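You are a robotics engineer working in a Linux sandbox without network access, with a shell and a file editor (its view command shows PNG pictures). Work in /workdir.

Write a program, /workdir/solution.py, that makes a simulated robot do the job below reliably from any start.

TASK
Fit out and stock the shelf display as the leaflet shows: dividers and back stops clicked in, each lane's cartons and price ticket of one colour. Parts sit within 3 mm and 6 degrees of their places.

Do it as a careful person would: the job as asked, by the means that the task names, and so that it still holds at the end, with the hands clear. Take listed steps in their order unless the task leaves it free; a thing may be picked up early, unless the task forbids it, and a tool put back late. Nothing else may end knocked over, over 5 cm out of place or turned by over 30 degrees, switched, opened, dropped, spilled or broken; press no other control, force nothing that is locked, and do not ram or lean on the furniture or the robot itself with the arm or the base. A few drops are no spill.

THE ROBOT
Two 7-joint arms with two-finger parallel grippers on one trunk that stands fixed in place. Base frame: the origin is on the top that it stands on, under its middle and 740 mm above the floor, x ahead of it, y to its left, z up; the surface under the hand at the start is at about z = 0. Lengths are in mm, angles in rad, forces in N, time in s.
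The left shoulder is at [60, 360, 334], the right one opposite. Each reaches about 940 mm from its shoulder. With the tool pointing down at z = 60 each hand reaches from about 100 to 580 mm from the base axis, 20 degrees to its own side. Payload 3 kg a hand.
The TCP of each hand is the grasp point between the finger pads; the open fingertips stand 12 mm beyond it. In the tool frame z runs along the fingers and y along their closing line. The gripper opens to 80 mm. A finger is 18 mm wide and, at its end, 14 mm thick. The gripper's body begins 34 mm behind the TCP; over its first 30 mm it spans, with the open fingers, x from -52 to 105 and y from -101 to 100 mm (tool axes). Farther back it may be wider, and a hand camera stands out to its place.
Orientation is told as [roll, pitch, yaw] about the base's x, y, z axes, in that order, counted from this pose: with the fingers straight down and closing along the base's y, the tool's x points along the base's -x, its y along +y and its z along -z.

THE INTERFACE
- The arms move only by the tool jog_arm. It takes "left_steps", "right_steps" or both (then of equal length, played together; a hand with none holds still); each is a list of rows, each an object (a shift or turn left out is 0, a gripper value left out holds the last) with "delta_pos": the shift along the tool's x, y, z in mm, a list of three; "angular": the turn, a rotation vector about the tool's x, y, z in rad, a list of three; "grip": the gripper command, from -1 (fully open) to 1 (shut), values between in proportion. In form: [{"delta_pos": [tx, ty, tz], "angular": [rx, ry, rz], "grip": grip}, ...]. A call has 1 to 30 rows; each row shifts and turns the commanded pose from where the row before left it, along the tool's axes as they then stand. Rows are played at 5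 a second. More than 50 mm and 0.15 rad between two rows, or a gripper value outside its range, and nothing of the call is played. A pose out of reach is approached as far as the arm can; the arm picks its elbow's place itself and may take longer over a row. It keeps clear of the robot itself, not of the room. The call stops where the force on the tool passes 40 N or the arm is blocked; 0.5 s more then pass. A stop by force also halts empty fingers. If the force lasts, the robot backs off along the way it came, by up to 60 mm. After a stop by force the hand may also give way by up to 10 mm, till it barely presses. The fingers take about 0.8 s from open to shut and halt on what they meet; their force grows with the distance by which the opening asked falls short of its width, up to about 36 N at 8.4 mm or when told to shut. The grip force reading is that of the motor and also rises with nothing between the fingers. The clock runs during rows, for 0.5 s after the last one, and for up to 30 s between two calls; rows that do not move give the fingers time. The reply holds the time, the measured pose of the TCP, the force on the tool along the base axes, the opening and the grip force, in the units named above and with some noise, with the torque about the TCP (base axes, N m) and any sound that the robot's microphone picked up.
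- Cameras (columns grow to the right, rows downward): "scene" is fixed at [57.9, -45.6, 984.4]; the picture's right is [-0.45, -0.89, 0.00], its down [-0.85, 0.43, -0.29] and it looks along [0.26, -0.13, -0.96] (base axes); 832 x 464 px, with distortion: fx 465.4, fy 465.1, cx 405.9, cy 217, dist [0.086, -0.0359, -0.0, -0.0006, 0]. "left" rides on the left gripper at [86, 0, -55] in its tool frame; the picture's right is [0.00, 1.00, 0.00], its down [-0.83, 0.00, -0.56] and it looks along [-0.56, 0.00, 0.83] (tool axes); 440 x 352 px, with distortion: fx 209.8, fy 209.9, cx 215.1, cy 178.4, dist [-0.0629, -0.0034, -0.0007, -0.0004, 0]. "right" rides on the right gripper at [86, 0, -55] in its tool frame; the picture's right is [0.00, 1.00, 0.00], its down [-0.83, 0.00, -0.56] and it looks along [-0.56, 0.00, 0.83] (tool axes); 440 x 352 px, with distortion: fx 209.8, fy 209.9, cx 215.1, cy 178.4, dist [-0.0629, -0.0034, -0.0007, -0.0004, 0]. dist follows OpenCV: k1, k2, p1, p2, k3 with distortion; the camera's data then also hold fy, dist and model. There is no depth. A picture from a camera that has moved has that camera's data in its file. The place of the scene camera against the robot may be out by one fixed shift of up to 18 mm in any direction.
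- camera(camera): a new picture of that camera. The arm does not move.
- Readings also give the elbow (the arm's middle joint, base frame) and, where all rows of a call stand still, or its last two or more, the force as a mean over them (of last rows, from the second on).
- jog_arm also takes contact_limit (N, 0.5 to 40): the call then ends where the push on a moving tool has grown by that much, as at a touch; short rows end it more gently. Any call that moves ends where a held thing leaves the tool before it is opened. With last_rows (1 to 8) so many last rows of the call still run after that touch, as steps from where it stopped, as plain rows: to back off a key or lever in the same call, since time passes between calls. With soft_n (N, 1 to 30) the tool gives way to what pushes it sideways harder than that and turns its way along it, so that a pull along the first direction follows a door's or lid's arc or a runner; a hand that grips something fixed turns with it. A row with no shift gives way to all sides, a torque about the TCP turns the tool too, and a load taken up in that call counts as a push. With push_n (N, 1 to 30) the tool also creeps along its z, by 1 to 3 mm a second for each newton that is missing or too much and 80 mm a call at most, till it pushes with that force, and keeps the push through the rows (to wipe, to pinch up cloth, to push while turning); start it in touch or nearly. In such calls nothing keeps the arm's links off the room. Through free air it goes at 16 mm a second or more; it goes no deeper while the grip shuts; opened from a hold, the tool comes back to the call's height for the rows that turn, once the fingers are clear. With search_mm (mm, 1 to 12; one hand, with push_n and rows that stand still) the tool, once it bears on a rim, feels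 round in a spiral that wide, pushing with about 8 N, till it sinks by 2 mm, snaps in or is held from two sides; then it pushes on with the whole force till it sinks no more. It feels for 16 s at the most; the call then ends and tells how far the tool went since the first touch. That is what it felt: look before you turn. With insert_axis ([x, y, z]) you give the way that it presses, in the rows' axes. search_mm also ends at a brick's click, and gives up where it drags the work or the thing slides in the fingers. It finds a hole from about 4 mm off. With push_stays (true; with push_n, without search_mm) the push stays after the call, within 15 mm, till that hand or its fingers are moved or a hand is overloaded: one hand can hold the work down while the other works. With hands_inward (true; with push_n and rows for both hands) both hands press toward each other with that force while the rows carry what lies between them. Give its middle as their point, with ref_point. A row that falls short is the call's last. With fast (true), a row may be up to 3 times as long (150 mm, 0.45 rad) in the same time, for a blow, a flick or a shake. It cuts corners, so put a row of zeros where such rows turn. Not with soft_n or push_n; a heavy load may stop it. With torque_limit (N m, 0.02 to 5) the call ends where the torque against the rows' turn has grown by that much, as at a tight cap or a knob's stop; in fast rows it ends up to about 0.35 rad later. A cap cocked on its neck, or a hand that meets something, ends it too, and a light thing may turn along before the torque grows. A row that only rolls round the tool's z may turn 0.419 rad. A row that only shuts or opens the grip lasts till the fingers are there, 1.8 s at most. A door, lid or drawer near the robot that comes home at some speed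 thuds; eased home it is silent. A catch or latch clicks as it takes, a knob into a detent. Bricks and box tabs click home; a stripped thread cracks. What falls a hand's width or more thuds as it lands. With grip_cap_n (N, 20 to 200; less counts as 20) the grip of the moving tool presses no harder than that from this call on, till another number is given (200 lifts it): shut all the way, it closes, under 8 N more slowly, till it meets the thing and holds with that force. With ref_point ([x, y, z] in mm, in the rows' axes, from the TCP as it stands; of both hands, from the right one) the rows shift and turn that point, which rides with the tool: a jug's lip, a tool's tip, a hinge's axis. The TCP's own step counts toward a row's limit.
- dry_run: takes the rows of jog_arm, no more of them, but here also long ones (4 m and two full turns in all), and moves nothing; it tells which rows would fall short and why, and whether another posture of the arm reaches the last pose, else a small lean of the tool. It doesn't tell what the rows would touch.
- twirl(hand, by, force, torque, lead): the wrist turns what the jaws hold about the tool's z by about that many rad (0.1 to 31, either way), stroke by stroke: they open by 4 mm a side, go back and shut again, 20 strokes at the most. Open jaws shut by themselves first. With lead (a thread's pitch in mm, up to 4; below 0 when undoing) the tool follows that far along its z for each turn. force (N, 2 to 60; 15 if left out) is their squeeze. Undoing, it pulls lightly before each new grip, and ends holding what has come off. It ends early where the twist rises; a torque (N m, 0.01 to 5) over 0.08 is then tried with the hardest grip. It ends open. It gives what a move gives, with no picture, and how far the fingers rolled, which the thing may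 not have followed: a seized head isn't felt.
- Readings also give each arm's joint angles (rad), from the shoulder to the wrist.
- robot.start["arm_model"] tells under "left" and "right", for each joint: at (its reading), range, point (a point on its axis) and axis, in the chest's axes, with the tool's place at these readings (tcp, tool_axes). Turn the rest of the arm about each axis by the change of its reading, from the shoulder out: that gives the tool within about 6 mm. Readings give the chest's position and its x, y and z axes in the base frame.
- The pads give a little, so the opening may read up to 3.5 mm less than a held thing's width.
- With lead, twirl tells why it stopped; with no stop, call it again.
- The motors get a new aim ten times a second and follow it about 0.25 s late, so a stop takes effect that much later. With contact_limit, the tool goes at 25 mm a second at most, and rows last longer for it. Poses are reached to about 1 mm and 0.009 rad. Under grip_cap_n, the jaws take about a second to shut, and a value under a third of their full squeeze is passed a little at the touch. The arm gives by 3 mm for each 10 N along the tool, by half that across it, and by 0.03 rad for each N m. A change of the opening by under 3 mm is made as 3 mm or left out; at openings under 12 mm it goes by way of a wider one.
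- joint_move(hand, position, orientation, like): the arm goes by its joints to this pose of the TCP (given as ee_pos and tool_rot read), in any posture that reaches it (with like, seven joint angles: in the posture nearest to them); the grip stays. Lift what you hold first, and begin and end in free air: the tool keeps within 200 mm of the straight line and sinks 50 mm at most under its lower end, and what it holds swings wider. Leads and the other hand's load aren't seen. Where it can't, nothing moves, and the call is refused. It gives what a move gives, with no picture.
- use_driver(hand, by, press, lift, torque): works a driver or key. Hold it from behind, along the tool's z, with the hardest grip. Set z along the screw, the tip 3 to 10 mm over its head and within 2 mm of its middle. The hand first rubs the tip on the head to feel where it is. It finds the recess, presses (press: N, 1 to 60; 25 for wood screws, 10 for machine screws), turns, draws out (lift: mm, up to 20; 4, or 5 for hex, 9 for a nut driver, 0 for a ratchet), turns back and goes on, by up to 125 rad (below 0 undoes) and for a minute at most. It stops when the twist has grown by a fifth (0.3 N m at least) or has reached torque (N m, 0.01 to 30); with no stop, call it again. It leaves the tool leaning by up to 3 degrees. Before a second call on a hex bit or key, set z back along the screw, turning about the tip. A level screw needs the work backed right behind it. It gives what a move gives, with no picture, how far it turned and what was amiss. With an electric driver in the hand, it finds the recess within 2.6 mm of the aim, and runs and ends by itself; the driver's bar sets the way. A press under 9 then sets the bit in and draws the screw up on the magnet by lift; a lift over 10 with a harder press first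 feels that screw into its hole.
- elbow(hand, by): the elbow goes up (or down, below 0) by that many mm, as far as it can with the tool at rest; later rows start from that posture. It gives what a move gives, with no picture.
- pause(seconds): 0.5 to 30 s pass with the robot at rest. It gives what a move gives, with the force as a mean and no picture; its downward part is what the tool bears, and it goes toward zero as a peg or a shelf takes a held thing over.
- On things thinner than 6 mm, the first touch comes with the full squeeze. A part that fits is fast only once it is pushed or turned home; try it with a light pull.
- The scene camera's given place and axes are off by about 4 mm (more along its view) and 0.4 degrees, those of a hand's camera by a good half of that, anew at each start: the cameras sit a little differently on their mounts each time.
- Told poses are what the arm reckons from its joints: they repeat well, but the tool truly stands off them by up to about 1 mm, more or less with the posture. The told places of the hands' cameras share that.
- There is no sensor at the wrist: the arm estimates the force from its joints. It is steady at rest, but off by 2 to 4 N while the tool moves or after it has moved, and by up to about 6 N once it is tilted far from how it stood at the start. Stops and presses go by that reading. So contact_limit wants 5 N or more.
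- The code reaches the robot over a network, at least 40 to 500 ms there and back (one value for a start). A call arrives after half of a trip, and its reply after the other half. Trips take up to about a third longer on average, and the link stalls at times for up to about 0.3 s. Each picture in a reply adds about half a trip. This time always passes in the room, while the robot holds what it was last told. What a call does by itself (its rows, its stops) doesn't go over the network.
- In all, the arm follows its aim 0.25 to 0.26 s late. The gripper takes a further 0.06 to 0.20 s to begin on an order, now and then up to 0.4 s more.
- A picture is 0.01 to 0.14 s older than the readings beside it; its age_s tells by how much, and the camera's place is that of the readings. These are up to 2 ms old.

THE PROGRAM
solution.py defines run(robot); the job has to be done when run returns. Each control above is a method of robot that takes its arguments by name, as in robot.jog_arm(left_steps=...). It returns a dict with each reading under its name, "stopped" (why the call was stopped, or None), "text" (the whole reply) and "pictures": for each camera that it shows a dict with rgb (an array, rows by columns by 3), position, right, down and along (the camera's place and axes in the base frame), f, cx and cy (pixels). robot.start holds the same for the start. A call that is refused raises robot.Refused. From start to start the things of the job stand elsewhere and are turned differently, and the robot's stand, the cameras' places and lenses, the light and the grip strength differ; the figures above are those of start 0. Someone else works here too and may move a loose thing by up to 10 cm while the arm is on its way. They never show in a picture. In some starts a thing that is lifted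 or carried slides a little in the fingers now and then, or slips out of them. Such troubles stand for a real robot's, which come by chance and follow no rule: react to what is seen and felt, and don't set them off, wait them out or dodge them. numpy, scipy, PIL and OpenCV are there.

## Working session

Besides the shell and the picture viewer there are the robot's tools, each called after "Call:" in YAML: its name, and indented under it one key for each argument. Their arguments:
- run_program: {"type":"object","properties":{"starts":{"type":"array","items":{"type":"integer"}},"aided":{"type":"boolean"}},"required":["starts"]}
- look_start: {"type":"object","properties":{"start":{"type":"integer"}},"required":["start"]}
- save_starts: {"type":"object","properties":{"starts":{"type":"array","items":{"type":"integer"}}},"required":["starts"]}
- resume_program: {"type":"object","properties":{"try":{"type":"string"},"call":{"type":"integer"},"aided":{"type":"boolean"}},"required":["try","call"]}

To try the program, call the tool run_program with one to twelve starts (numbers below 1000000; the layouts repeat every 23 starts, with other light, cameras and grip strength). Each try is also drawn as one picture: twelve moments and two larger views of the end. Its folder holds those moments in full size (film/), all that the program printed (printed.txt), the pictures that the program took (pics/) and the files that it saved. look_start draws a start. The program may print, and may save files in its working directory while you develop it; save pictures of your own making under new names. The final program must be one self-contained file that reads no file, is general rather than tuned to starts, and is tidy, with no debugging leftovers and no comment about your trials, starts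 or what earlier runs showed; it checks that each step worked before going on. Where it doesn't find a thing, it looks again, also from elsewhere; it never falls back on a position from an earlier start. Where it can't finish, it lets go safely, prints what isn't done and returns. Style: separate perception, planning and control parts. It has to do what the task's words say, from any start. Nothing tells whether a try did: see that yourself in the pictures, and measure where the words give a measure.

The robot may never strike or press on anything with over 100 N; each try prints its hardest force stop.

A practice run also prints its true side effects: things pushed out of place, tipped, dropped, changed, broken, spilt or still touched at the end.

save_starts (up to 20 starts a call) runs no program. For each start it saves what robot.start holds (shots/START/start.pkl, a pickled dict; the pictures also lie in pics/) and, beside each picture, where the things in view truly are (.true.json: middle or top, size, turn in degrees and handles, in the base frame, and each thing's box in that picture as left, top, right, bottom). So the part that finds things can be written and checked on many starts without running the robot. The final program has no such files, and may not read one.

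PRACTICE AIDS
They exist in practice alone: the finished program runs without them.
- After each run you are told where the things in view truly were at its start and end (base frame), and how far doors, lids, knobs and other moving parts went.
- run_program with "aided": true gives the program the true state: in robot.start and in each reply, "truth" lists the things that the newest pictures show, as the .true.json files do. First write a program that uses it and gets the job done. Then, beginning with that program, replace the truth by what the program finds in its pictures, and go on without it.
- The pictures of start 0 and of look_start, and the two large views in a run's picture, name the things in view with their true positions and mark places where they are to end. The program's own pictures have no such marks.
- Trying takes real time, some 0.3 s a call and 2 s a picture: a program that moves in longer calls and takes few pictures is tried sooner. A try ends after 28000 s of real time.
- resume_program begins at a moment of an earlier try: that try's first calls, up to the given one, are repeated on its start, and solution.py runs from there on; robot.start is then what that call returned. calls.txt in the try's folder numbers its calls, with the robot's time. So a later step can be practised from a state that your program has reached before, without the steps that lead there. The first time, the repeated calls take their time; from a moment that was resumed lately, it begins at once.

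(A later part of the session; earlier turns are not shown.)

```bash
cd /workdir; grep -n "blue carton \[1[45]" runs/039_start35/trace.txt | grep CARRY | cut -c1-150; n=$(grep -n "CARRY blue carton \[ *1[45]" runs/039_start35/trace.txt | head -1 | cut -d: -f1); tail -n +$n runs/039_start35/trace.txt | grep -v "base \|rack \|tray " | cut -c1-170 | head -48; echo; n=$(grep -n "CARRY blue carton \[ *1[45]" runs/025_start12/trace.txt | head -1 | cut -d: -f1); tail -n +$n runs/025_start12/trace.txt | grep -v "base \|rack \|tray " | cut -c1-170 | head -40; ls runs | grep -E "start(12|35)"
```

```text
 576 1061.7 CARRY blue carton [ 149.7 -442.6    0.   132.2    0. ] -> [ 175.    23.     0.  -137.8    0. ] rest  cost 7.5
      take right c2.7 w34 o68.3 tip[ 0. -0. 50.] lean60 n3 h140 q[-0.3 -0.3 -0.   2.7  0.   1.7  0. ]
      leave right c0.7 w34 o68.3 tip[ 0. -0. 50.] lean60 n2 h140 q[ 0.5  0.6  0.9  1.9 -0.2  1.9  0.3]
 580 1072.3   locate5 blue carton [ 149.7 -442.6] [ 0.2  0.3  0.   0.   0.  -1.5] m0.69 n150 t0.9 v1 | true [-0.3 -0.4  0. ] dyaw 0 tilt 0/0
 580 1072.3   locate5 blue carton [ 149.7 -442.6] [ 0.2  0.3  0.   0.   0.  -1.5] m0.69 n150 t0.9 v1 | true [-0.3 -0.4  0. ] dyaw 0 tilt 0/0
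 582 1079.1   locate3 blue carton [ 149.3 -442.6] [ 0.1 -0.5  0.   0.   0.   0.5] m0.75 n66 t1.0 v1 | true [-0.5 -0.8  0. ] dyaw -0 tilt 0/0
 582 1079.1   locate3 blue carton [ 149.3 -442.6] [-0.  -0.3  0.   0.   0.   0.3] m0.70 n216 t1.0 v2 | true [-0.5 -0.6  0. ] dyaw 0 tilt 0/0
 588 1088.2   shut 29.5 0.3 [ 1.9 -1.8 -0.8] stopped in row 1 (right hand): the held thing left the tool; the commanded pose is now the measured one
 589 1090.0 SETBACK the fingers missed the blue carton
 591 1095.8 LOOK AGAIN [ 150. -442.   40.] []
 603 1116.8 PRINT refused 603 joint_move it found no way there; nothing moved [-0.  -0.9 -0.   2.   0.   1.2  0. ]
 608 1124.1   UPDATE 3 [ 150. -442.   40.]
 608 1124.1   review orange ticket [ 216.4 -377.5] [-0.1  0.   0.   0.   0.  -0. ] m0.42 n306 t0.2 v3 | true [-0.4  0.3  0. ] dyaw -0 tilt 0/0
 608 1124.1   review blue carton [ 149.5 -442.4] [ 3.5  7.5  0.   0.   0.  -3.9] m0.37 n313 t0.4 v3 | true [-12.6   1.7   0. ] dyaw 88 tilt 0/0
 608 1124.1   CHANGED orange ticket [ 217.3 -376.2   40.2  -88.   158.4]  | true [ 3.8  1.3 -3.3] dyaw -2 tilt 0/158
 608 1124.1   CHANGED blue carton [ 129.8 -443.     0.    35.3    0. ]  | true [-0.8 -0.   0. ] dyaw -0 tilt 0/0
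 608 1124.1 SEARCH []
 615 1164.8   UPDATE 1 [ 130. -443.   40.]
 615 1164.8   review blue ticket [ 216.5 -302.7] [ 0.1 -0.3  0.   0.   0.   0.9] m0.81 n109 t0.5 v1 | true [-0.2  0.9  0. ] dyaw -1 tilt 0/0
 615 1164.8   review green ticket [ 216.7 -228.1] [ 0.2  0.2  0.   0.   0.  -0.2] m0.67 n71 t0.8 v1 | true [-0.9  1.3  0. ] dyaw 0 tilt 0/0
 615 1164.8   review blue carton [ 129.8 -443. ] [ 0.2  0.1  0.   0.   0.  -0.3] m0.72 n163 t0.8 v1 | true [-0.9 -0.2  0. ] dyaw 0 tilt 0/0
 615 1164.8   review orange ticket [ 216.9 -376.4] [-0.3 -0.2  0.1 -0.1  0.5 -1.4] m0.67 n84 t0.8 v1 | true [ 4.1  1.3 -3.1] dyaw -3 tilt 0/158
 615 1164.8 LOOK AGAIN [368. -46.   0.] []
 624 1194.7   UPDATE 3 [368. -46.   0.]
 624 1194.7 CARRY blue ticket [ 216.4 -302.     8.   -88.9    0. ] -> [ 440.3 -128.7    7.  -102.3    0. ] seat  cost 3.8
      take left c1.7 w48 o58.0 tip[ 0.  0. 16.] lean4 n2 h140 q[ 0.5  1.   1.2  1.6 -0.8  1.2 -1.3]
      leave left c1.2 w48 o62.0 tip[ 0.  0. 16.] lean4 n2 h140 q[ 0.7  0.4  0.2  1.9 -0.   0.9 -2.4]
 629 1214.3   locate5 blue ticket [ 216.4 -302. ] [ 0.3  0.2  0.   0.   0.  -0.5] m0.81 n132 t0.4 v1 | true [-0.6  0.3  0. ] dyaw -1 tilt 0/0
 629 1214.3   locate5 blue ticket [ 216.4 -302. ] [ 0.3  0.2  0.   0.   0.  -0.5] m0.81 n132 t0.4 v1 | true [-0.6  0.3  0. ] dyaw -1 tilt 0/0
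 631 1221.0   locate3 blue ticket [ 216.6 -302.3] [ 0.3 -0.7  0.   0.   0.  -0.8] m0.86 n132 t1.0 v1 | true [0.1 0.6 0. ] dyaw 0 tilt 0/0
 631 1221.0   locate3 blue ticket [ 216.6 -302.3] [ 0.3 -0.6  0.   0.   0.  -0.8] m0.79 n264 t0.9 v2 | true [-0.1  0.5  0. ] dyaw 0 tilt 0/0
 635 1226.4   shut 47.5 16.9 [1.4 2.2 1.3] 
 643 1237.9   held [-0.2  0.2 -0.5 -0.2 -0.2  0. ] [0.75, 0.26, 0.29, 0.75] | true [0.6 0.6 0.2] dyaw 0 tilt 0/1
 646 1246.7   held [ 0.2 -0.  -0.1 -0.1  0.2  0.1] [0.71, 0.4, 0.36, 0.72] | true [-0.1  0.4  0.1] dyaw 0 tilt 0/0
 649 1250.2    ins [-0.2  0.1  8.2] [0.5 1.1 0. ]   
 650 1252.2    ins [0.1 0.2 0.3] [-0.5  3.2  1.1]  row 7 (left hand): touch 
 654 1255.3   review blue ticket* [ 440.1 -128.9] [-0.2  0.4  0.   0.   0.   0.3] m0.76 n120 t0.9 v1 | true [-0.6 -0.1  0. ] dyaw -0 tilt 0/0
 656 1260.7 CARRY green ticket [ 217.  -227.1    8.   -89.7    0. ] -> [ 468.2    0.1    7.  -102.3    0. ] seat  cost 3.0
      take left c1.3 w48 o62.0 tip[ 0.  0. 16.] lean8 n2 h140 q[0.9 0.4 0.4 1.9 0.  0.9 1.3]
      leave left c0.7 w48 o62.0 tip[ 0.  0. 16.] lean8 n2 h140 q[0.5 0.2 0.2 2.1 0.  0.9 0.5]
 660 1268.3   locate5 green ticket [ 217.  -227.1] [ 0.2 -0.7  0.   0.   0.  -0.3] m0.67 n86 t1.0 v1 | true [-0.2  0.3  0. ] dyaw 0 tilt 0/0
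 660 1268.3   locate5 green ticket [ 217.  -227.1] [ 0.2 -0.7  0.   0.   0.  -0.3] m0.67 n86 t1.0 v1 | true [-0.2  0.3  0. ] dyaw 0 tilt 0/0
 662 1275.1   locate3 green ticket [ 216.2 -227.3] [ 0.  -0.1  0.   0.   0.  -0.1] m0.81 n132 t0.9 v1 | true [-0.1  0.3  0. ] dyaw 0 tilt 0/0
 662 1275.1   locate3 green ticket [ 216.2 -227.3] [ 0.  -0.1  0.   0.   0.  -0.1] m0.78 n204 t0.9 v2 | true [-0.1  0.3  0. ] dyaw 0 tilt 0/0
 666 1281.1   shut 47.5 18.0 [2.4 2.4 0.8] 
 673 1293.4   held [ 0.   0.1 -0.1 -0.1 -0.4  0.1] [0.79, 0.51, 0.26, 0.79] | true [-0.   0.2  0.4] dyaw 0 tilt 0/1
 676 1302.4   held [-0. -0. -0.  0.  0.  0.] [0.79, 0.63, 0.63, 0.0] | true [0.2 0.1 0.1] dyaw 0 tilt 0/0
 679 1305.5    ins [0.1 0.2 8.2] [0.7 0.7 2.4]   

 680 1457.7 CARRY blue carton [ 148.8 -441.4    0.   131.4    0. ] -> [160.  23.   0.  90.   0.] rest  cost 13.3
      take right c1.7 w34 o70.3 tip[-7. -5. 58.] lean60 n2 h140 q[-0.  -0.4 -0.4  2.8 -0.2  1.8  0. ]
      leave right c1.4 w34 o70.3 tip[-7. -5. 58.] lean60 n2 h140 q[ 0.6 -0.4  0.4  2.9  1.6  1.1  0.7]
 689 1474.9   locate5 blue carton [ 148.8 -441.4] [ 0.3  0.2  0.   0.   0.  -0. ] m0.90 n66 t1.0 v1 | true [ 0.5 -1.7  0. ] dyaw -0 tilt 0/0
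 689 1474.9   locate5 blue carton [ 148.8 -441.4] [ 0.3  0.2  0.   0.   0.  -0. ] m0.90 n66 t1.0 v1 | true [ 0.5 -1.7  0. ] dyaw -0 tilt 0/0
 691 1481.6   locate3 blue carton [ 148.5 -441.3] [-0.6  0.2  0.   0.   0.  -0.1] m0.75 n66 t1.0 v1 | true [ 0.2 -1.   0. ] dyaw -0 tilt 0/0
 691 1481.6   locate3 blue carton [ 148.5 -441.3] [-0.2  0.1  0.   0.   0.   0.2] m0.81 n132 t1.0 v2 | true [ 0.4 -1.4  0. ] dyaw -1 tilt 0/0
 696 1490.1   shut 40.0 18.5 [ 2.8 -0.9 -1.8] 
 698 1494.1    jog [ 166.7 -446.    90. ] [-1.5 -0.1 -2. ] row 4 (right hand): the held thing left the tool; the commanded pose is now the measured one 
 699 1498.1 SETBACK the blue carton slipped out of the fingers
 699 1498.1 LOOK AGAIN [ 147. -440.  213.] ['blue carton']
 706 1510.5   locate6 green ticket [ 214.4 -227.2] [-0.2 -0.2  0.   0.   0.  -0.3] m0.94 n15 t0.4 v1 | true [0.8 0.  0. ] dyaw 0 tilt 0/0
 706 1510.5   locate6 blue ticket [ 214.1 -302.2] [-0.1 -0.1  0.   0.   0.   0.2] m0.83 n72 t0.5 v1 | true [0.9 0.1 0. ] dyaw -0 tilt 0/0
 706 1510.5   locate6 orange ticket [ 213.9 -377.2] [ 0.3 -0.   0.   0.   0.  -0. ] m0.75 n73 t0.3 v1 | true [1.1 0.5 0. ] dyaw 0 tilt 0/0
 706 1510.5   locate6 orange carton [ 378.9 -460.2] [-0.6  0.   0.   0.   0.   1.3] m0.61 n79 t1.0 v1 | true [ 1.6 -0.4  0. ] dyaw -0 tilt 0/0
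 706 1510.5   CHANGED blue carton [ 129.8 -464.     0.    73.7    0. ]  | true [ 0.2 -1.   0. ] dyaw 0 tilt 0/0
 706 1510.5 CARRY green carton [ 463.7 -219.8    0.   143.7    0. ] -> [418.7  11.8   7.   77.8   0. ] seat  cost 1.3
      take left c0.6 w50 o64.0 tip[ 0.  0. 54.] lean0 n2 h140 q[ 1.3  0.6 -0.4  1.5  0.3  1.1  1.8]
      leave left c0.6 w50 o64.0 tip[ 0.  0. 54.] lean0 n2 h140 q[ 0.5 -0.   0.3  2.4  0.   0.8  0.6]
 712 1522.2   locate5 green carton [ 463.7 -219.8] [ 0.3 -0.6  0.   0.   0.   0.3] m0.77 n150 t1.0 v1 | true [0.2 0.1 0. ] dyaw -0 tilt 0/0
 712 1522.2   locate5 green carton [ 463.7 -219.8] [ 0.3 -0.6  0.   0.   0.   0.3] m0.77 n150 t1.0 v1 | true [0.2 0.1 0. ] dyaw -0 tilt 0/0
 714 1529.2   locate3 green carton [ 463.8 -219.1] [-0.   0.3  0.   0.   0.  -0.1] m0.74 n150 t1.0 v1 | true [0.3 0.3 0. ] dyaw 0 tilt 0/0
 714 1529.2   locate3 green carton [ 463.8 -219.1] [-0.   0.1  0.   0.   0.  -0.1] m0.75 n300 t1.0 v2 | true [0.3 0.2 0. ] dyaw 0 tilt 0/0
 719 1537.2   shut 49.0 18.4 [0.3 0.2 2.6] 
 726 1549.1   held [-0.6  0.3  0.5 -0.2  0.2  0.2] [0.75, 0.77, 0.51, 0.33] | true [-0.4 -0.1  0.5] dyaw 0 tilt 1/1
 728 1554.3   held [-0.3  0.1  0.2 -0.1  0.1  0. ] [0.76, 0.76, 0.52, 0.44] | true [-0.5  0.1  0.6] dyaw 0 tilt 1/0
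 737 1568.1    ins [-0.7  0.6  1.2] [0.3 0.2 1.6]   
 738 1569.8    ins [-0.3 -0.1 -0.5] [ 0.5 -1.5  1.6]  row 5 (left hand): touch 
 742 1575.0   locate2 green carton [419.6  11.6] [-0.7  1.3  0.   0.   0.  -0.7] m0.74 n70 t1.0 v1 | true [ 0.8 -0.2  0. ] dyaw -0 tilt 0/0
 742 1575.0   locate5F green carton [419.6  11.6] [-0.2  1.   0.1 -0.4 -0.4 -0.6] m0.74 n69 t1.0 v1 | true [ 0.7 -0.4 -0.1] dyaw -0 tilt 0/1
 744 1579.1 CARRY orange carton [ 378.4 -460.6    0.    39.     0. ] -> [405.6 -52.9   7.   77.8   0. ] seat  cost 5.3
      take right c1.8 w50 o64.0 tip[ 0. -9. 75.] lean0 n2 h140 q[-0.6 -0.6  0.3  2.8  0.2  0.9 -2.7]
      leave right c2.0 w50 o52.4 tip[ 0. -9. 75.] lean0 n2 h140 q[ 0.6 -0.1  0.1  2.4  0.   0.8 -2.2]
 751 1593.2   locate5 orange carton [ 378.4 -460.6] [ 0.7 -0.4  0.   0.   0.  -0.4] m0.73 n150 t1.0 v1 | true [ 0.8 -0.5  0. ] dyaw 0 tilt 0/0
 751 1593.2   locate5 orange carton [ 378.4 -460.6] [ 0.7 -0.4  0.   0.   0.  -0.4] m0.73 n150 t1.0 v1 | true [ 0.8 -0.5  0. ] dyaw 0 tilt 0/0
 754 1601.8   locate3 orange carton [ 379.2 -460.5] [-1.3 -0.5  0.   0.   0.  -0.5] m0.69 n150 t1.0 v1 | true [1.5 0.7 0. ] dyaw 1 tilt 0/0
 754 1601.8   locate3 orange carton [ 379.2 -460.5] [-1.3 -0.3  0.   0.   0.  -0.5] m0.62 n300 t1.0 v2 | true [1.6 0.5 0. ] dyaw 1 tilt 0/0
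 758 1607.5   shut 48.5 17.4 [-0.5 -1.3  1.7] 
 762 1616.5 SETBACK the right arm was stopped (right hand): the held thing left the tool; the commanded pose is now the measured one
 762 1616.5 SETBACK the orange carton slipped out of the fingers
010_start12
011_start12
012_start12
013_start12
015_start12
025_start12
031_start12
032_start12
034_start12
039_start35
```

```bash
cd /workdir; cat > /tmp/t4.py <<'EOF'
exec(open('dev/load.py').read())
R=Run((39,35)); W=R.place(576); print(W.right,W.ahead,layout(12).right)
part=min([p for p in W.parts if p.kind is CARTON],key=lambda p:np.linalg.norm(p.middle()[:2]-(150,-442)))
S=Station(W,part,part.pose); sp=S.spaces['right']
for skew in (-10,0,10,20,30,40,56):
  row=[]
  for lean in (-15,-22,-30,-38,-45,-52,-60,-70,-80):
    best=(-99,0,0)
    for g in pinches(CARTON,Y,34,[(0,0,56)],[lean],skew=np.radians(skew)):
        tool=part.pose@g.tool; q=postures('right',tool); q=q[np.abs(q[:,2])<1.6]
        c=sp.clearance(q,True).max() if len(q) else -99
        best=max(best,(c,PALM.at(tool).gap(S.fine),finger_boxes(g.span+5).at(tool).gap(S.fine)))
    row.append('%4.0f/%3.0f/%3.0f'%best)
  print(skew,*row)
EOF
python3 /tmp/t4.py; grep -n "def bench_ends" -A32 src/e_finding.py
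```

```text
-592.0 746.3953216681673 -588.0
-10  -43/-21/  4  -71/-13/  4  -99/  0/  0  -51/-21/  6  -71/-31/  6  -89/-39/  7  -99/  0/  0  -99/  0/  0  -99/  0/  0
0  -38/-17/  9  -64/-11/  9  -99/  0/  0  -34/-19/ 10  -51/-28/ 11  -67/-35/ 12  -82/-40/ 13  -96/-44/ 14  -99/  0/  0
10  -34/-20/  8  -61/-12/  8  -99/  0/  0  -13/-11/ 10  -28/-19/ 10  -41/-24/ 11  -53/-29/ 12  -65/-32/ 14  -72/-32/ 15
20  -28/-17/  5  -48/-11/  6  -99/  0/  0   10/ -1/  7   -1/ -5/  8  -10/ -9/  8  -20/-13/  9  -29/-15/ 10  -34/-15/ 12
30  -13/-23/ -1  -27/-15/ -0  -99/  0/  0   36/  3/  1   29/ 11/  1   23/ 10/  2   16/  9/  3   10/  7/  5    7/  3/  6
40    3/-22/ -9   -5/-15/ -8  -99/  0/  0  -99/  1/ -7   60/  8/ -6   58/  8/ -6   55/ 20/ -5   52/ 10/ -3   37/  4/ -2
56    9/-38/-22   18/-33/-20   28/-25/-19  -99/  0/  0    4/-12/-18   54/ -6/-17   62/ -8/-17   59/  8/-15   29/ -1/-14
18:def bench_ends(views):
19-    """How far the bench's wood is seen to reach ahead and to the right."""
20-    wood = (np.nan_to_num(from_above(views, "wood")).max(0) > 0.6).astype(np.uint8)
21-    wood = cv2.morphologyEx(wood, cv2.MORPH_OPEN, np.ones((7, 7), np.uint8))
22-    _, labels, stats, _ = cv2.connectedComponentsWithStats(wood)
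23-    wood = np.isin(labels, 1 + np.nonzero(stats[1:, cv2.CC_STAT_AREA] > 1500)[0])
24-    if not wood.any():
25-        return 0.0, 0.0
26-    return MAP_POINTS[wood.sum(1) > 25, 0, 0].max(initial=0.0), MAP_POINTS[0, wood.sum(0) > 25, 1].min(initial=0.0)
27-
28-
29-def rough_mount(view, told):
30-    """A hand camera's place on its tool, from where a picture shows the finger pads."""
31-    view.camera, view.depth[:] = view.tool @ told, np.inf
32-    traces = Traces(view, pad_edges(view.opening).at(view.tool), reach=20)
33-    trials = grid_of(np.arange(-6.5, 6.6, 0.5), np.arange(-6.5, 6.6, 0.5), np.arange(-9, 11.1, 1.0))
34-    slope = -traces.sensitivity(view.eye)[:, :3] @ view.camera[:3, :3]
35-    return told @ pose(trials[traces.merit(trials @ slope.T).argmax()])
36-
37-
38-def calibrate(views, mounts, marks, others=Boxes(), pads=4.0):
39-    """The cameras' mounts that make all views agree on the finger pads and on marks given as (edges, pose)."""
40-    doubt = np.concatenate([[2.5, 2.5, 3.5, 0.005, 0.005, 0.005]] * 2 + [[3, 3, 0.03]] * len(marks))
41-    change = np.zeros(len(doubt))
42-
43-    def mount(hand):
44-        own = change[6 * HANDS.index(hand):][:6]
45-        return mounts[hand] @ pose(own[:3], rot_of(own[3:]))
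46-
47-    for spread in (3, 2.5, 2, 1.5, 1.2, 1):
48-        square, pull = np.diag(1 / doubt ** 2), -change / doubt ** 2
49-        for view in views:
50-            view.camera, depth = view.tool @ mount(view.hand), view.depth
```

```bash
cd /workdir; cat > /tmp/e3.py <<'EOF'
exec(open('dev/sub.py').read())
sub('g_tasks.py', '''                if hold.tries < 4 and is_vacant(place, part, where)]
''', '''                if may_try and is_vacant(place, part, where)]
''', '''    part, target, grasp = hold.part, hold.target, hold.true_grasp()
''', '''    part, target, grasp = hold.part, hold.target, hold.true_grasp()
    may_try = hold.tries < 4 and not (part.kind is HEADER and hold.misses)  # a miss turns it unseen in the fingers
''')
sub('k_handler.py', '''        self.withdraw()
        self.alarms = 0
''', '''        self.withdraw()
        self.alarms = 0
        if hold.part.kind is HEADER and not station.seat:  # its ends do not show from above
            self.watch.update(self.arms.look_round(where[:3, 3], 290, yaw_of(where) + SIDES), where[:3, 3])
''')
sub('l_job.py', '''SIDES = QUARTER + np.array([0.75, -0.75, np.pi])  # headings in the base's frame: twice at its front, once at its back
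''', '')
sub('i_arms.py', '''LONGEST_HOP = 520.0
''', '''LONGEST_HOP = 520.0
SIDES = QUARTER + np.array([0.75, -0.75, np.pi])  # headings in a thing's frame: twice at its front, once at its back
''')
EOF
python3 /tmp/e3.py; sed -n 1,140p src/g_routes.py; cat /tmp/ev_new.txt | head -3; pgrep -f evalcases | wc -l
```

```text
# =============================================================================
# PLANNING: from where a part is to its place, by way of regrasps if need be
# =============================================================================

USUAL_COST = 1.3  # of an access
REGRASP_COST = 4.0
MISHAP_COST = 2.0
UNSTEADY_COST = 7.0  # of standing a thin part on its edge
STAND_OFF = 70.0  # how far a hand stands back from the other before and after a handover


@dataclass
class Handover:
    """Where a part is passed on in the air, with the postures of the giving hand and of the one that stands off."""
    where: np.ndarray
    giver: np.ndarray
    taker: np.ndarray
    cost: float


@dataclass
class Carry:
    """A part's way from one station to another: in one grasp, from hand to hand, or as the handle of a sliding board."""
    cost: float
    source: Station
    take: Access
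    target: Station
    leave: Access
    handover: Handover = None
    slide: list = None


@dataclass
class Hold:
    """A part in a hand: its pose in the tool's frame, the grasp in which it was taken, and where it is to go."""
    part: Part
    hand: str
    pose: np.ndarray
    grasp: Grasp
    target: Station
    tries: int = 0
    misses: int = 0

    def has_slid(self):
        return apart(inverse(self.pose), self.grasp.tool)[0] > 3.0

    def boxes(self):
        return self.part.kind.boxes.at(self.pose)

    def true_grasp(self):
        return replace(self.grasp, tool=inverse(self.pose))


def cheapest(trials, limit=np.inf):
    """Each trial yields rising costs and at last its plan; the cheapest goes on, and those far on are favoured."""
    queue = [(0.0, 0, k, trial) for k, trial in enumerate(trials)]
    while queue:
        _, stage, k, trial = heapq.heappop(queue)
        found = next(trial, np.inf)
        if not isinstance(found, float):
            return found
        if found < limit:
            heapq.heappush(queue, (found - 0.25 * stage, stage + 1, k, trial))
    return None


def accesses(cost, ends):
    """A trial of the accesses (station, hand, grasp, taking), quick checks first; returns the cost and the accesses."""
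    costs, found = [USUAL_COST] * len(ends), []
    yield cost + sum(costs)
    for k, (station, hand, grasp, taking) in enumerate(ends):
        costs[k] = float(station.least_cost(hand, grasp, taking))
        yield cost + sum(costs)
    for k, (station, hand, grasp, _) in enumerate(ends):
        found.append(station.access(hand, grasp))
        costs[k] = float(found[-1].cost) if found[-1] else np.inf
        yield cost + sum(costs)
    return cost + sum(costs), found


def mishap_cost(part, hand, grasp):
    """What has gone wrong with a part counts against that hand, and most against grasps like the one that it used."""
    return float(sum(MISHAP_COST * count * (0.3 + 0.7 * (apart(grasp.tool, used.tool)[1] < 0.3))
                     for (side, used), count in part.mishaps.items() if side == hand and count))


def direct_trial(source, target, hand, grasp, backward):
    order = -1 if backward else 1
    ends = [(source, hand, grasp, True), (target, hand, grasp, False)]
    cost = grasp.cost + target.cost + mishap_cost(source.part, hand, grasp)
    cost, found = yield from accesses(cost, ends[::order])
    take, leave = found[::order]
    yield Carry(cost, source, take, target, leave)


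def backed(tool, distance):
    return tool @ pose(-distance * Z)


@functools.cache
def handover_room(given, taken):
    """The least gap between two hands that pass a part on in these grasps."""
    giver, taker = (hand_boxes(grasp.width + 14) for grasp in (given, taken))
    return min(min(giver.at(given.tool).gap(taker.at(backed(taken.tool, back))),
                   giver.at(backed(given.tool, back)).gap(taker.at(taken.tool))) for back in (0, 15, 35, STAND_OFF))


def find_handover(place, kind, hand, given, taken):
    """A handover from `hand` to the other, low over the bench, with both tools slanting down toward the part."""
    obstacles = place.room(TALLEST_PART)
    ahead, toward = given.tool[:3, 2], taken.tool[:3, 2]
    across = unit(ahead - toward) * (1 if hand == "right" else -1)
    up = -unit(ahead + toward)
    level = np.array([np.cross(across, up), across, up])
    hands = Boxes.joined(hand_boxes(grasp.width + 14).at(grasp.tool) for grasp in (given, taken)) + kind.boxes
    found = []
    for (x, y), yaw, tilt in itertools.product(((400, 0), (400, -120), (330, -50)), (0, 0.5, -0.5), (0, 0.4, -0.4)):
        where = pose((x, y, 0), rot_z(yaw) @ rot_y(tilt) @ level)
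        where = shifted(where, (TALLEST_PART + HEADROOM + 10 - hands.at(where).corners()[..., 2].min()) * Z)
        giving, taking = where @ given.tool, where @ taken.tool
        if hands.at(where).gap(obstacles) < 25:
            continue
        givers, first = Space(hand, obstacles, PARKED).rated_postures([backed(giving, STAND_OFF), giving], margin=15)
        if len(givers):
            takers, second = Space(other_hand(hand), obstacles, givers[0]).rated_postures(
                spaced([taking, backed(taking, STAND_OFF)], 35), near_work=True, margin=15)
            if len(takers):
                found.append(Handover(where, givers[0], takers[0], first[0] + second[0]))
                if found[-1].cost < 2:
                    break
    return min(found, key=lambda handover: handover.cost, default=None)


def passed_trial(place, source, target, hand, given, taken):
    ends = [(source, hand, given, True), (target, other_hand(hand), taken, False)]
    cost = REGRASP_COST + given.cost + taken.cost + target.cost + mishap_cost(source.part, hand, given)
    cost, (take, leave) = yield from accesses(cost + 1.0, ends)
    handover = handover_room(given, taken) > 6 and find_handover(place, source.part.kind, hand, given, taken)
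2
```

```bash
cd /workdir; cat > /tmp/t5.py <<'EOF'
exec(open('dev/load.py').read())
R=Run((39,35))
for name,W in (('start',R.place(min(R.st))),('later',R.place(576))):
  part=min([p for p in W.parts if p.kind is CARTON],key=lambda p:np.linalg.norm(p.middle()[:2]-(150,-442)))
  print(name,[(p.name,P(p.pose)[[0,1,3]].round().tolist()) for p in W.parts if p.middle()[1]<-330],P(W.boards[TRAY]))
  S=Station(W,part,part.pose)
  for skew in (25,30,35,40):
    row=[]
    for lean in (-38,-45,-60):
      for z in (25,35,45,55,65):
        for d in (-6,0,4,8):
          for g in pinches(CARTON,Y,34,[z*Z-d*np.cross(Z,Y)],[lean],skew=np.radians(skew),firm=False):
            if S.least_cost('right',g,True)<20 and (a:=S.access('right',g)): row.append(f"{-lean}/{z}/{d}")
    print(skew,*row)
EOF
python3 /tmp/t5.py
```

```text
start [('fence', [264.0, -377.0, -90.0]), ('orange ticket', [216.0, -377.0, -90.0]), ('back stop', [283.0, -383.0, 103.0]), ('blue carton', [150.0, -443.0, 132.0]), ('orange carton', [380.0, -461.0, 37.0]), ('green carton', [410.0, -370.0, 100.0])] [ 263.7 -302.     0.   -90.1    0. ]
25 45/55/-6 45/55/0
30 45/55/-6 45/55/0 45/65/-6 45/65/0 60/45/-6 60/45/0 60/55/-6 60/55/0 60/65/-6 60/65/0
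35 45/45/-6 45/55/-6 45/55/-6 45/65/-6 60/45/-6 60/55/-6 60/65/-6
40 60/45/-6 60/55/-6 60/65/-6
later [('orange ticket', [216.0, -377.0, -90.0]), ('blue carton', [150.0, -443.0, 132.0])] [ 264.5 -302.4    0.   -90.1    0. ]
25 45/55/-6 45/55/0
30 45/55/-6 45/55/0 45/65/-6 45/65/0 60/35/-6 60/45/-6 60/45/0 60/55/-6 60/55/0 60/65/-6 60/65/0
35 45/45/-6 45/55/-6 45/55/-6 45/65/-6 60/45/-6 60/55/-6 60/65/-6
40 60/45/-6 60/55/-6 60/65/-6
```

```bash
cd /workdir; cat > dev/p40.py <<'EOF'


import os as _os
def _assemble(job):
    place,rig,H=job.place,job.rig,job.handler
    tight=[p for p in place.parts if p.kind is CARTON and np.linalg.norm(p.middle()[:2]-(150,-442))<20]
    if not tight:
        job.fill(STEPS[0]); ins=Handler._insert; count=[0]
        def bad(self,tools,station):
            if station.seat and not count[0]:
                count[0]+=1; e=(3.5 if place.base[0,3]%2>1 else -3.5)*station.where[:3,0]; tools=[shifted(t,e) for t in tools]
            return ins(self,tools,station)
        Handler._insert=bad
        job.fill(STEPS[-1]); job.attempt(job.look_again,place.base[:3,3],0.0); return
    seed=int(rig.robot.start['pictures']['left']['f']*1000); rng=np.random.default_rng(seed)
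    note('CWD',_os.getcwd())
    setf=Rig.set_fingers; cur={}
    def tell(hand,tag):
        rig.look(hand); T=[t for t in rig.robot.truth if 'carton' in t['name']]
        if not T: return
        t=min(T,key=lambda t:np.linalg.norm(np.array(t['centre'])-cur['part'].middle())); tool=rig.tool(hand)
        a=unit(tool[:3,2]*(1,1,0)); c=np.cross(Z,a); d=np.array(t['centre'])-apply(tool,(0,0,12))
        cur['t']=t; cur['log'].append(f"{tag}g{rig.opening(hand):.0f}f{rig.reply[hand+'_gripper_force']:.0f}({d@a:.0f},{d@c:.0f},{t['centre'][2]:.0f} y{(t['yaw']-np.degrees(np.arctan2(a[1],a[0]))+90)%180-90:.0f} t{t['tilt']})")
    def closing(self,hand,opening,**k):
        if opening==0 and cur:
            tell(hand,'')
            if cur['staged']:
                for o in np.arange(cur['g'].span-3,33,-3.3):
                    setf(self,hand,o); tell(hand,'')
            setf(self,hand,0); tell(hand,'S')
        else: setf(self,hand,opening,**k)
    Rig.set_fingers=closing
    others=[p for p in place.parts if p.kind is CARTON and p not in tight]
    first=[(30,-60,50,0,1),(25,-45,55,0,1),(30,-45,55,0,1)][seed%3]
    todo=[(tight[0],first)]+[(p,(rng.choice([20,30]),rng.choice([-30,-45,-60]),rng.choice([40,55]),rng.choice([0,0,8]),rng.choice([0,1]))) for p in others*3]
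    for part,(skew,lean,z,d,staged) in todo:
        if not is_upright(part.pose): continue
        S=Station(place,part,part.pose)
        G=[g for s in (1,-1) for l in (lean,-lean) for g in pinches(CARTON,Y,34,[z*Z+d*np.sign(l)*np.cross(Z,Y)],[l],skew=np.radians(skew*s),firm=False)]
        A=[a for g in G for h in HANDS if S.least_cost(h,g,True)<8 and (a:=S.access(h,g))]
        if not A: continue
        acc=min(A,key=lambda a:a.cost); cur.update(part=part,g=acc.grasp,staged=staged,log=[],t=None)
        try:
            H._grip(S,acc,functools.partial(H._locate,part)); at=rig.aim[acc.hand]
            rig.jog(acc.hand,shifted(at,14*Z),step=3); tell(acc.hand,'L')
            rig.jog(acc.hand,at,step=3,contact_limit=8); setf(rig,acc.hand,acc.opening); tell(acc.hand,'O')
        except Setback as s: cur['log'].append(str(s))
        _print('X',skew,lean,z,d,staged,*cur['log'])
        try: H.withdraw()
        except Setback: pass
        if cur['t']: part.pose=flat_pose(*cur['t']['centre'][:2],np.radians(cur['t']['yaw']))@(np.eye(4) if cur['t']['tilt']<10 else CARTON.rests[1])
        cur.clear()
Job.assemble=_assemble
EOF
dev/build.sh dev/p40.py; sleep 420; pgrep -f evalcases | wc -l
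```

```text
built
2
```

```bash
cd /workdir; for i in $(seq 56); do pgrep -f evalcases >/dev/null || break; sleep 10; done; ls -la /tmp/ev*.txt; wc -l /tmp/ev_new.txt
```

```text
-rw-r--r-- 1 agent agent 6307 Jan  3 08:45 /tmp/ev.txt
-rw-r--r-- 1 agent agent 9168 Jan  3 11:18 /tmp/ev_all.txt
-rw-r--r-- 1 agent agent    0 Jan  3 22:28 /tmp/ev_new.txt
-rw-r--r-- 1 agent agent 6874 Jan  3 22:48 /tmp/evp0.txt
-rw-r--r-- 1 agent agent 6617 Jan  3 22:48 /tmp/evp1.txt
0 /tmp/ev_new.txt
```

```bash
cd /workdir; for i in $(seq 56); do pgrep -f "evalcases.py [01]" >/dev/null || break; sleep 10; done; wc -l /tmp/ev_new.txt /tmp/ev_all.txt /tmp/evp?.txt; head -4 /tmp/ev_all.txt | cut -c1-200;  head -4 /tmp/ev_new.txt | cut -c1-200; cat dev/evalcases.py
```

```text
  146 /tmp/ev_new.txt
  174 /tmp/ev_all.txt
  146 /tmp/evp0.txt
  143 /tmp/evp1.txt
  609 total
Traceback (most recent call last):
  File "/workdir/dev/evalcases.py", line 11, in <module>
    t0=time.process_time(); Watch(W).update(V,p); dt=time.process_time()-t0
                            ~~~~~~~~~~~~~~~^^^^^
0_344 v3 19s fence:found d1 t0/0 
0_430 v3 7s  LEFT fence@0
0_680 v2 18s blue ticket:found d0 t0/0 LEFT fence@0
0_702 v10 56s blue ticket:found d0 t0/0 LEFT fence@0
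exec(open('/workdir/dev/load.py').read())
import os,resource
resource.setrlimit(resource.RLIMIT_AS,(1400<<20,1400<<20))
names=sorted((os.path.basename(f)[:-4] for f in glob.glob('/workdir/dev/cases/*.pkl')),key=lambda n:[int(x) for x in n.split('_')])
if len(sys.argv)>2: names=[n for n in names if n in sys.argv[2:] or n[3:] in sys.argv[2:]]
out={}
for n in names[int(sys.argv[1])::2]:
    W,V,p,odd,T=case(n)
    if not V: continue
    DEBUG=[]; before={q:(q.pose,q.seat,q in W.lost) for q in W.parts+W.lost}
    t0=time.process_time(); Watch(W).update(V,p); dt=time.process_time()-t0
    def td(kind,where):
        c=[(np.linalg.norm(apply(where,kind.middle)-t['centre']),t['tilt']) for t in T if TN[kind.name] in t['name']]
        return min(c or [(999,0)])
    ch=[]
    for q,o in before.items():
        if q in W.lost: ch.append(f"{q.name}:{'still ' if o[2] else 'NEW '}lost")
        elif o[2] or q.seat is not o[1] or differ(q.kind,q.pose,o[0],3,.1):
            d,ti=td(q.kind,q.pose); ch.append(f"{q.name}:{'found' if o[2] else 'UNSEAT' if o[1] and not q.seat else 'moved'}{'+seat' if q.seat else ''} d{d:.0f} t{P(q.pose)[4]:.0f}/{ti}")
    left=[f'{k.name}@{ti}' for k,c,ti,_ in odd if min([np.linalg.norm(q.middle()-c) for q in W.parts if q.kind is k] or [999])>6]
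    out[n]=dict(line=f"{n[3:]} v{len(V)} {dt:.0f}s {'; '.join(ch)} {'LEFT '+' '.join(left) if left else ''}",
       dbg=[(k.name,c,f.match,f.seen,a,g,bool(o),*td(k,f.pose),P(f.pose)) for k,c,f,a,g,o in DEBUG])
    print(out[n]['line'].replace('back stop','stop'),resource.getrusage(0).ru_maxrss//1024,file=open(f'/tmp/evp{sys.argv[1]}.txt','a'),flush=True)
pickle.dump(out,open(f'/tmp/ev{sys.argv[1]}.pkl','wb'))
```

```bash
cd /workdir; python3 - <<'EOF'
import re,collections
def rd(f):
    return [l.strip() for l in open(f) if re.match(r'\d+_\d+ v',l)]
old=collections.defaultdict(list)
for l in rd('/tmp/ev_all.txt'): old[l.split()[0]].append(' '.join(l.split()[3:]))
def norm(s): return re.sub(r' t\d+/','/',re.sub(r' d[0-3] ',' ok ',s))
n=0;same=0
for l in rd('/tmp/ev_new.txt'):
    k=l.split()[0]; s=' '.join(l.split()[3:])
    if k not in old: n+=1; print('NEWCASE',k,s[:150]) if ('LEFT' in s or 'lost' in s or re.search(r'd([6-9]|\d\d)',s)) else 0; continue
    if all(norm(s)!=norm(o) for o in old[k]): print(k,'OLD',old[k][-1][:140],'\n       NEW',s[:140])
    else: same+=1
print(n,same)
EOF
```

```text
0_344 OLD fence:still lost LEFT fence@0 
       NEW fence:found d1 t0/0
0_680 OLD blue ticket:found d9 t138/0 LEFT fence@0 ticket@0 
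       NEW blue ticket:found d0 t0/0 LEFT fence@0
NEWCASE 0_702 blue ticket:found d0 t0/0 LEFT fence@0
0_743 OLD blue ticket:still lost; green ticket:found d2 t81/88 LEFT fence@0 ticket@0 
       NEW blue ticket:found d0 t0/0; green ticket:found d1 t90/88 LEFT fence@0
1_526 OLD fence:still lost LEFT fence@1 
       NEW fence:found d1 t0/1
1_573 OLD fence:still lost LEFT fence@0 fence@0 
       NEW fence:found d1 t0/0 LEFT fence@0
1_591 OLD fence:moved d275 t90/0 LEFT fence@0 fence@0 
       NEW fence:moved d1 t0/0 LEFT fence@0
1_827 OLD green carton:found d1 t0/0 LEFT fence@0 fence@0 
       NEW fence:moved d1 t0/0; green carton:found d1 t0/0 LEFT fence@0
1_1278 OLD LEFT fence@14 fence@1 
       NEW fence:moved d1 t14/14 LEFT fence@1
1_1322 OLD blue carton:UNSEAT d2 t0/0 LEFT fence@14 fence@1 
       NEW LEFT fence@14 fence@1
2_365 OLD fence:still lost LEFT fence@0 
       NEW fence:found d0 t0/0
2_477 OLD orange carton:found d1 t0/0 LEFT fence@0 
       NEW fence:moved d1 t0/0; orange carton:found d1 t0/0
2_1257 OLD stop:moved d999 t90/0 LEFT fence@0 
       NEW fence:UNSEAT d2 t0/6; stop:moved d999 t90/0 LEFT fence@0
2_1266 OLD LEFT fence@0 
       NEW fence:UNSEAT d2 t0/6 LEFT fence@0
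2_1278 OLD LEFT fence@0 
       NEW fence:UNSEAT d2 t0/6 LEFT fence@0
3_973 OLD orange ticket:found d571 t22/0 LEFT ticket@9 
       NEW green carton:UNSEAT d1 t0/0; orange ticket:found d1 t12/9
NEWCASE 3_993 orange ticket:still lost LEFT ticket@9
3_1067 OLD orange ticket:found+seat d2 t0/9 
       NEW orange ticket:found d1 t9/9
3_1107 OLD orange ticket:moved d5 t0/9 
       NEW orange ticket:moved d2 t11/9
3_1139 OLD orange ticket:moved d2 t0/9 
       NEW 
3_1154 OLD orange ticket:moved d2 t0/9 
       NEW 
3_1168 OLD orange ticket:moved d1 t9/9; green carton:moved+seat d1 t0/0; orange carton:moved+seat d0 t0/0 
       NEW green carton:moved+seat d1 t0/0; orange carton:moved+seat d0 t0/0
4_493 OLD LEFT fence@0 
       NEW fence:moved+seat d1 t0/0
4_890 OLD green ticket:found d19 t90/38 LEFT fence@0 ticket@38 
       NEW green ticket:found d3 t18/38 LEFT fence@0
4_965 OLD blue carton:moved d2 t0/0 LEFT fence@0 ticket@38 header@6 
       NEW blue carton:moved d1 t0/0; header:UNSEAT d4 t3/6 LEFT fence@0 ticket@38
13_722 OLD orange carton:found d1 t179/0 
       NEW orange carton:found+seat d2 t0/0
13_735 OLD orange carton:found d21 t165/0 LEFT fence@0 carton@0 
       NEW orange carton:still lost LEFT fence@0 carton@0
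NEWCASE 13_818 orange carton:found+seat d2 t0/0; blue ticket:found d0 t0/0 LEFT fence@0
13_858 OLD orange carton:found d1 t180/0 LEFT fence@0 
       NEW orange carton:found+seat d2 t0/0 LEFT fence@0
NEWCASE 13_879 orange carton:found+seat d2 t0/0 LEFT fence@0
13_1198 OLD fence:moved+seat d1 t0/0; blue ticket:moved d1 t90/90; orange carton:found+seat d2 t0/0 
       NEW blue ticket:moved d1 t90/90; orange carton:found+seat d2 t0/0 LEFT fence@0
13_1292 OLD orange carton:found+seat d2 t0/0 LEFT fence@0 
       NEW orange carton:found d3 t7/0 LEFT fence@0
13_1604 OLD orange carton:found+seat d2 t0/0 LEFT fence@0 
       NEW orange carton:found d41 t35/0 LEFT fence@0 carton@0
NEWCASE 13_1834 orange carton:found+seat d2 t0/0 LEFT fence@0
NEWCASE 13_2122 orange ticket:moved d1 t90/90; orange carton:found+seat d2 t0/0 LEFT fence@0
13_2171 OLD blue carton:moved d3 t3/0; orange carton:found+seat d2 t0/0 LEFT fence@0 
       NEW blue carton:moved d5 t1/0; orange carton:found+seat d2 t0/0 LEFT fence@0
13_2593 OLD blue carton:moved+seat d1 t0/0; green ticket:moved d2 t95/90; orange carton:found+seat d2 t0/0 LEFT fence@0 
       NEW green ticket:moved d1 t90/90; orange carton:found d1 t0/0 LEFT fence@0
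NEWCASE 13_2614 blue carton:moved+seat d1 t0/0; green ticket:moved d1 t90/90; orange carton:found+seat d2 t0/0 LEFT fence@0
14_787 OLD green ticket:still lost LEFT ticket@0 
       NEW orange ticket:moved d1 t0/0; green ticket:found d0 t0/0
16_664 OLD fence:moved d4 t0/14; stop:moved d999 t90/0; stop:found d999 t90/0 
       NEW fence:moved d3 t0/14; stop:moved d999 t90/0; stop:found d999 t90/0
16_955 OLD fence:moved d3 t0/14; blue ticket:moved d0 t0/0; orange ticket:moved d1 t0/0; fence:moved d4 t0/14; green ticket:moved d3 t0/14 
       NEW fence:moved d1 t14/14; blue ticket:moved d0 t0/0; orange ticket:moved d1 t0/0; fence:moved d0 t13/14; green ticket:moved d0 t13/14
16_995 OLD fence:moved d4 t0/14; fence:found d1 t90/90 
       NEW fence:moved d1 t13/14; green ticket:moved d1 t11/14; fence:found d1 t90/90
16_1026 OLD blue carton:found d0 t0/0 
       NEW green ticket:moved d1 t11/14; blue carton:found d0 t0/0
16_1053 OLD fence:found d1 t90/90 
       NEW green ticket:moved d0 t12/14; fence:found d1 t90/90
16_1549 OLD orange carton:found+seat d2 t0/0 
       NEW green ticket:moved d1 t13/14; orange carton:found+seat d2 t0/0
16_1596 OLD orange carton:found+seat d2 t0/0 
       NEW green ticket:moved d1 t10/14; orange carton:found+seat d2 t0/0
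16_1630 OLD orange carton:still lost LEFT carton@0 
       NEW green ticket:moved d1 t13/14; orange carton:still lost LEFT carton@0
16_2045 OLD green ticket:moved d1 t90/90; orange carton:found d1 t180/0 
       NEW green ticket:moved d1 t90/90; orange carton:found+seat d1 t0/0
16 89
```

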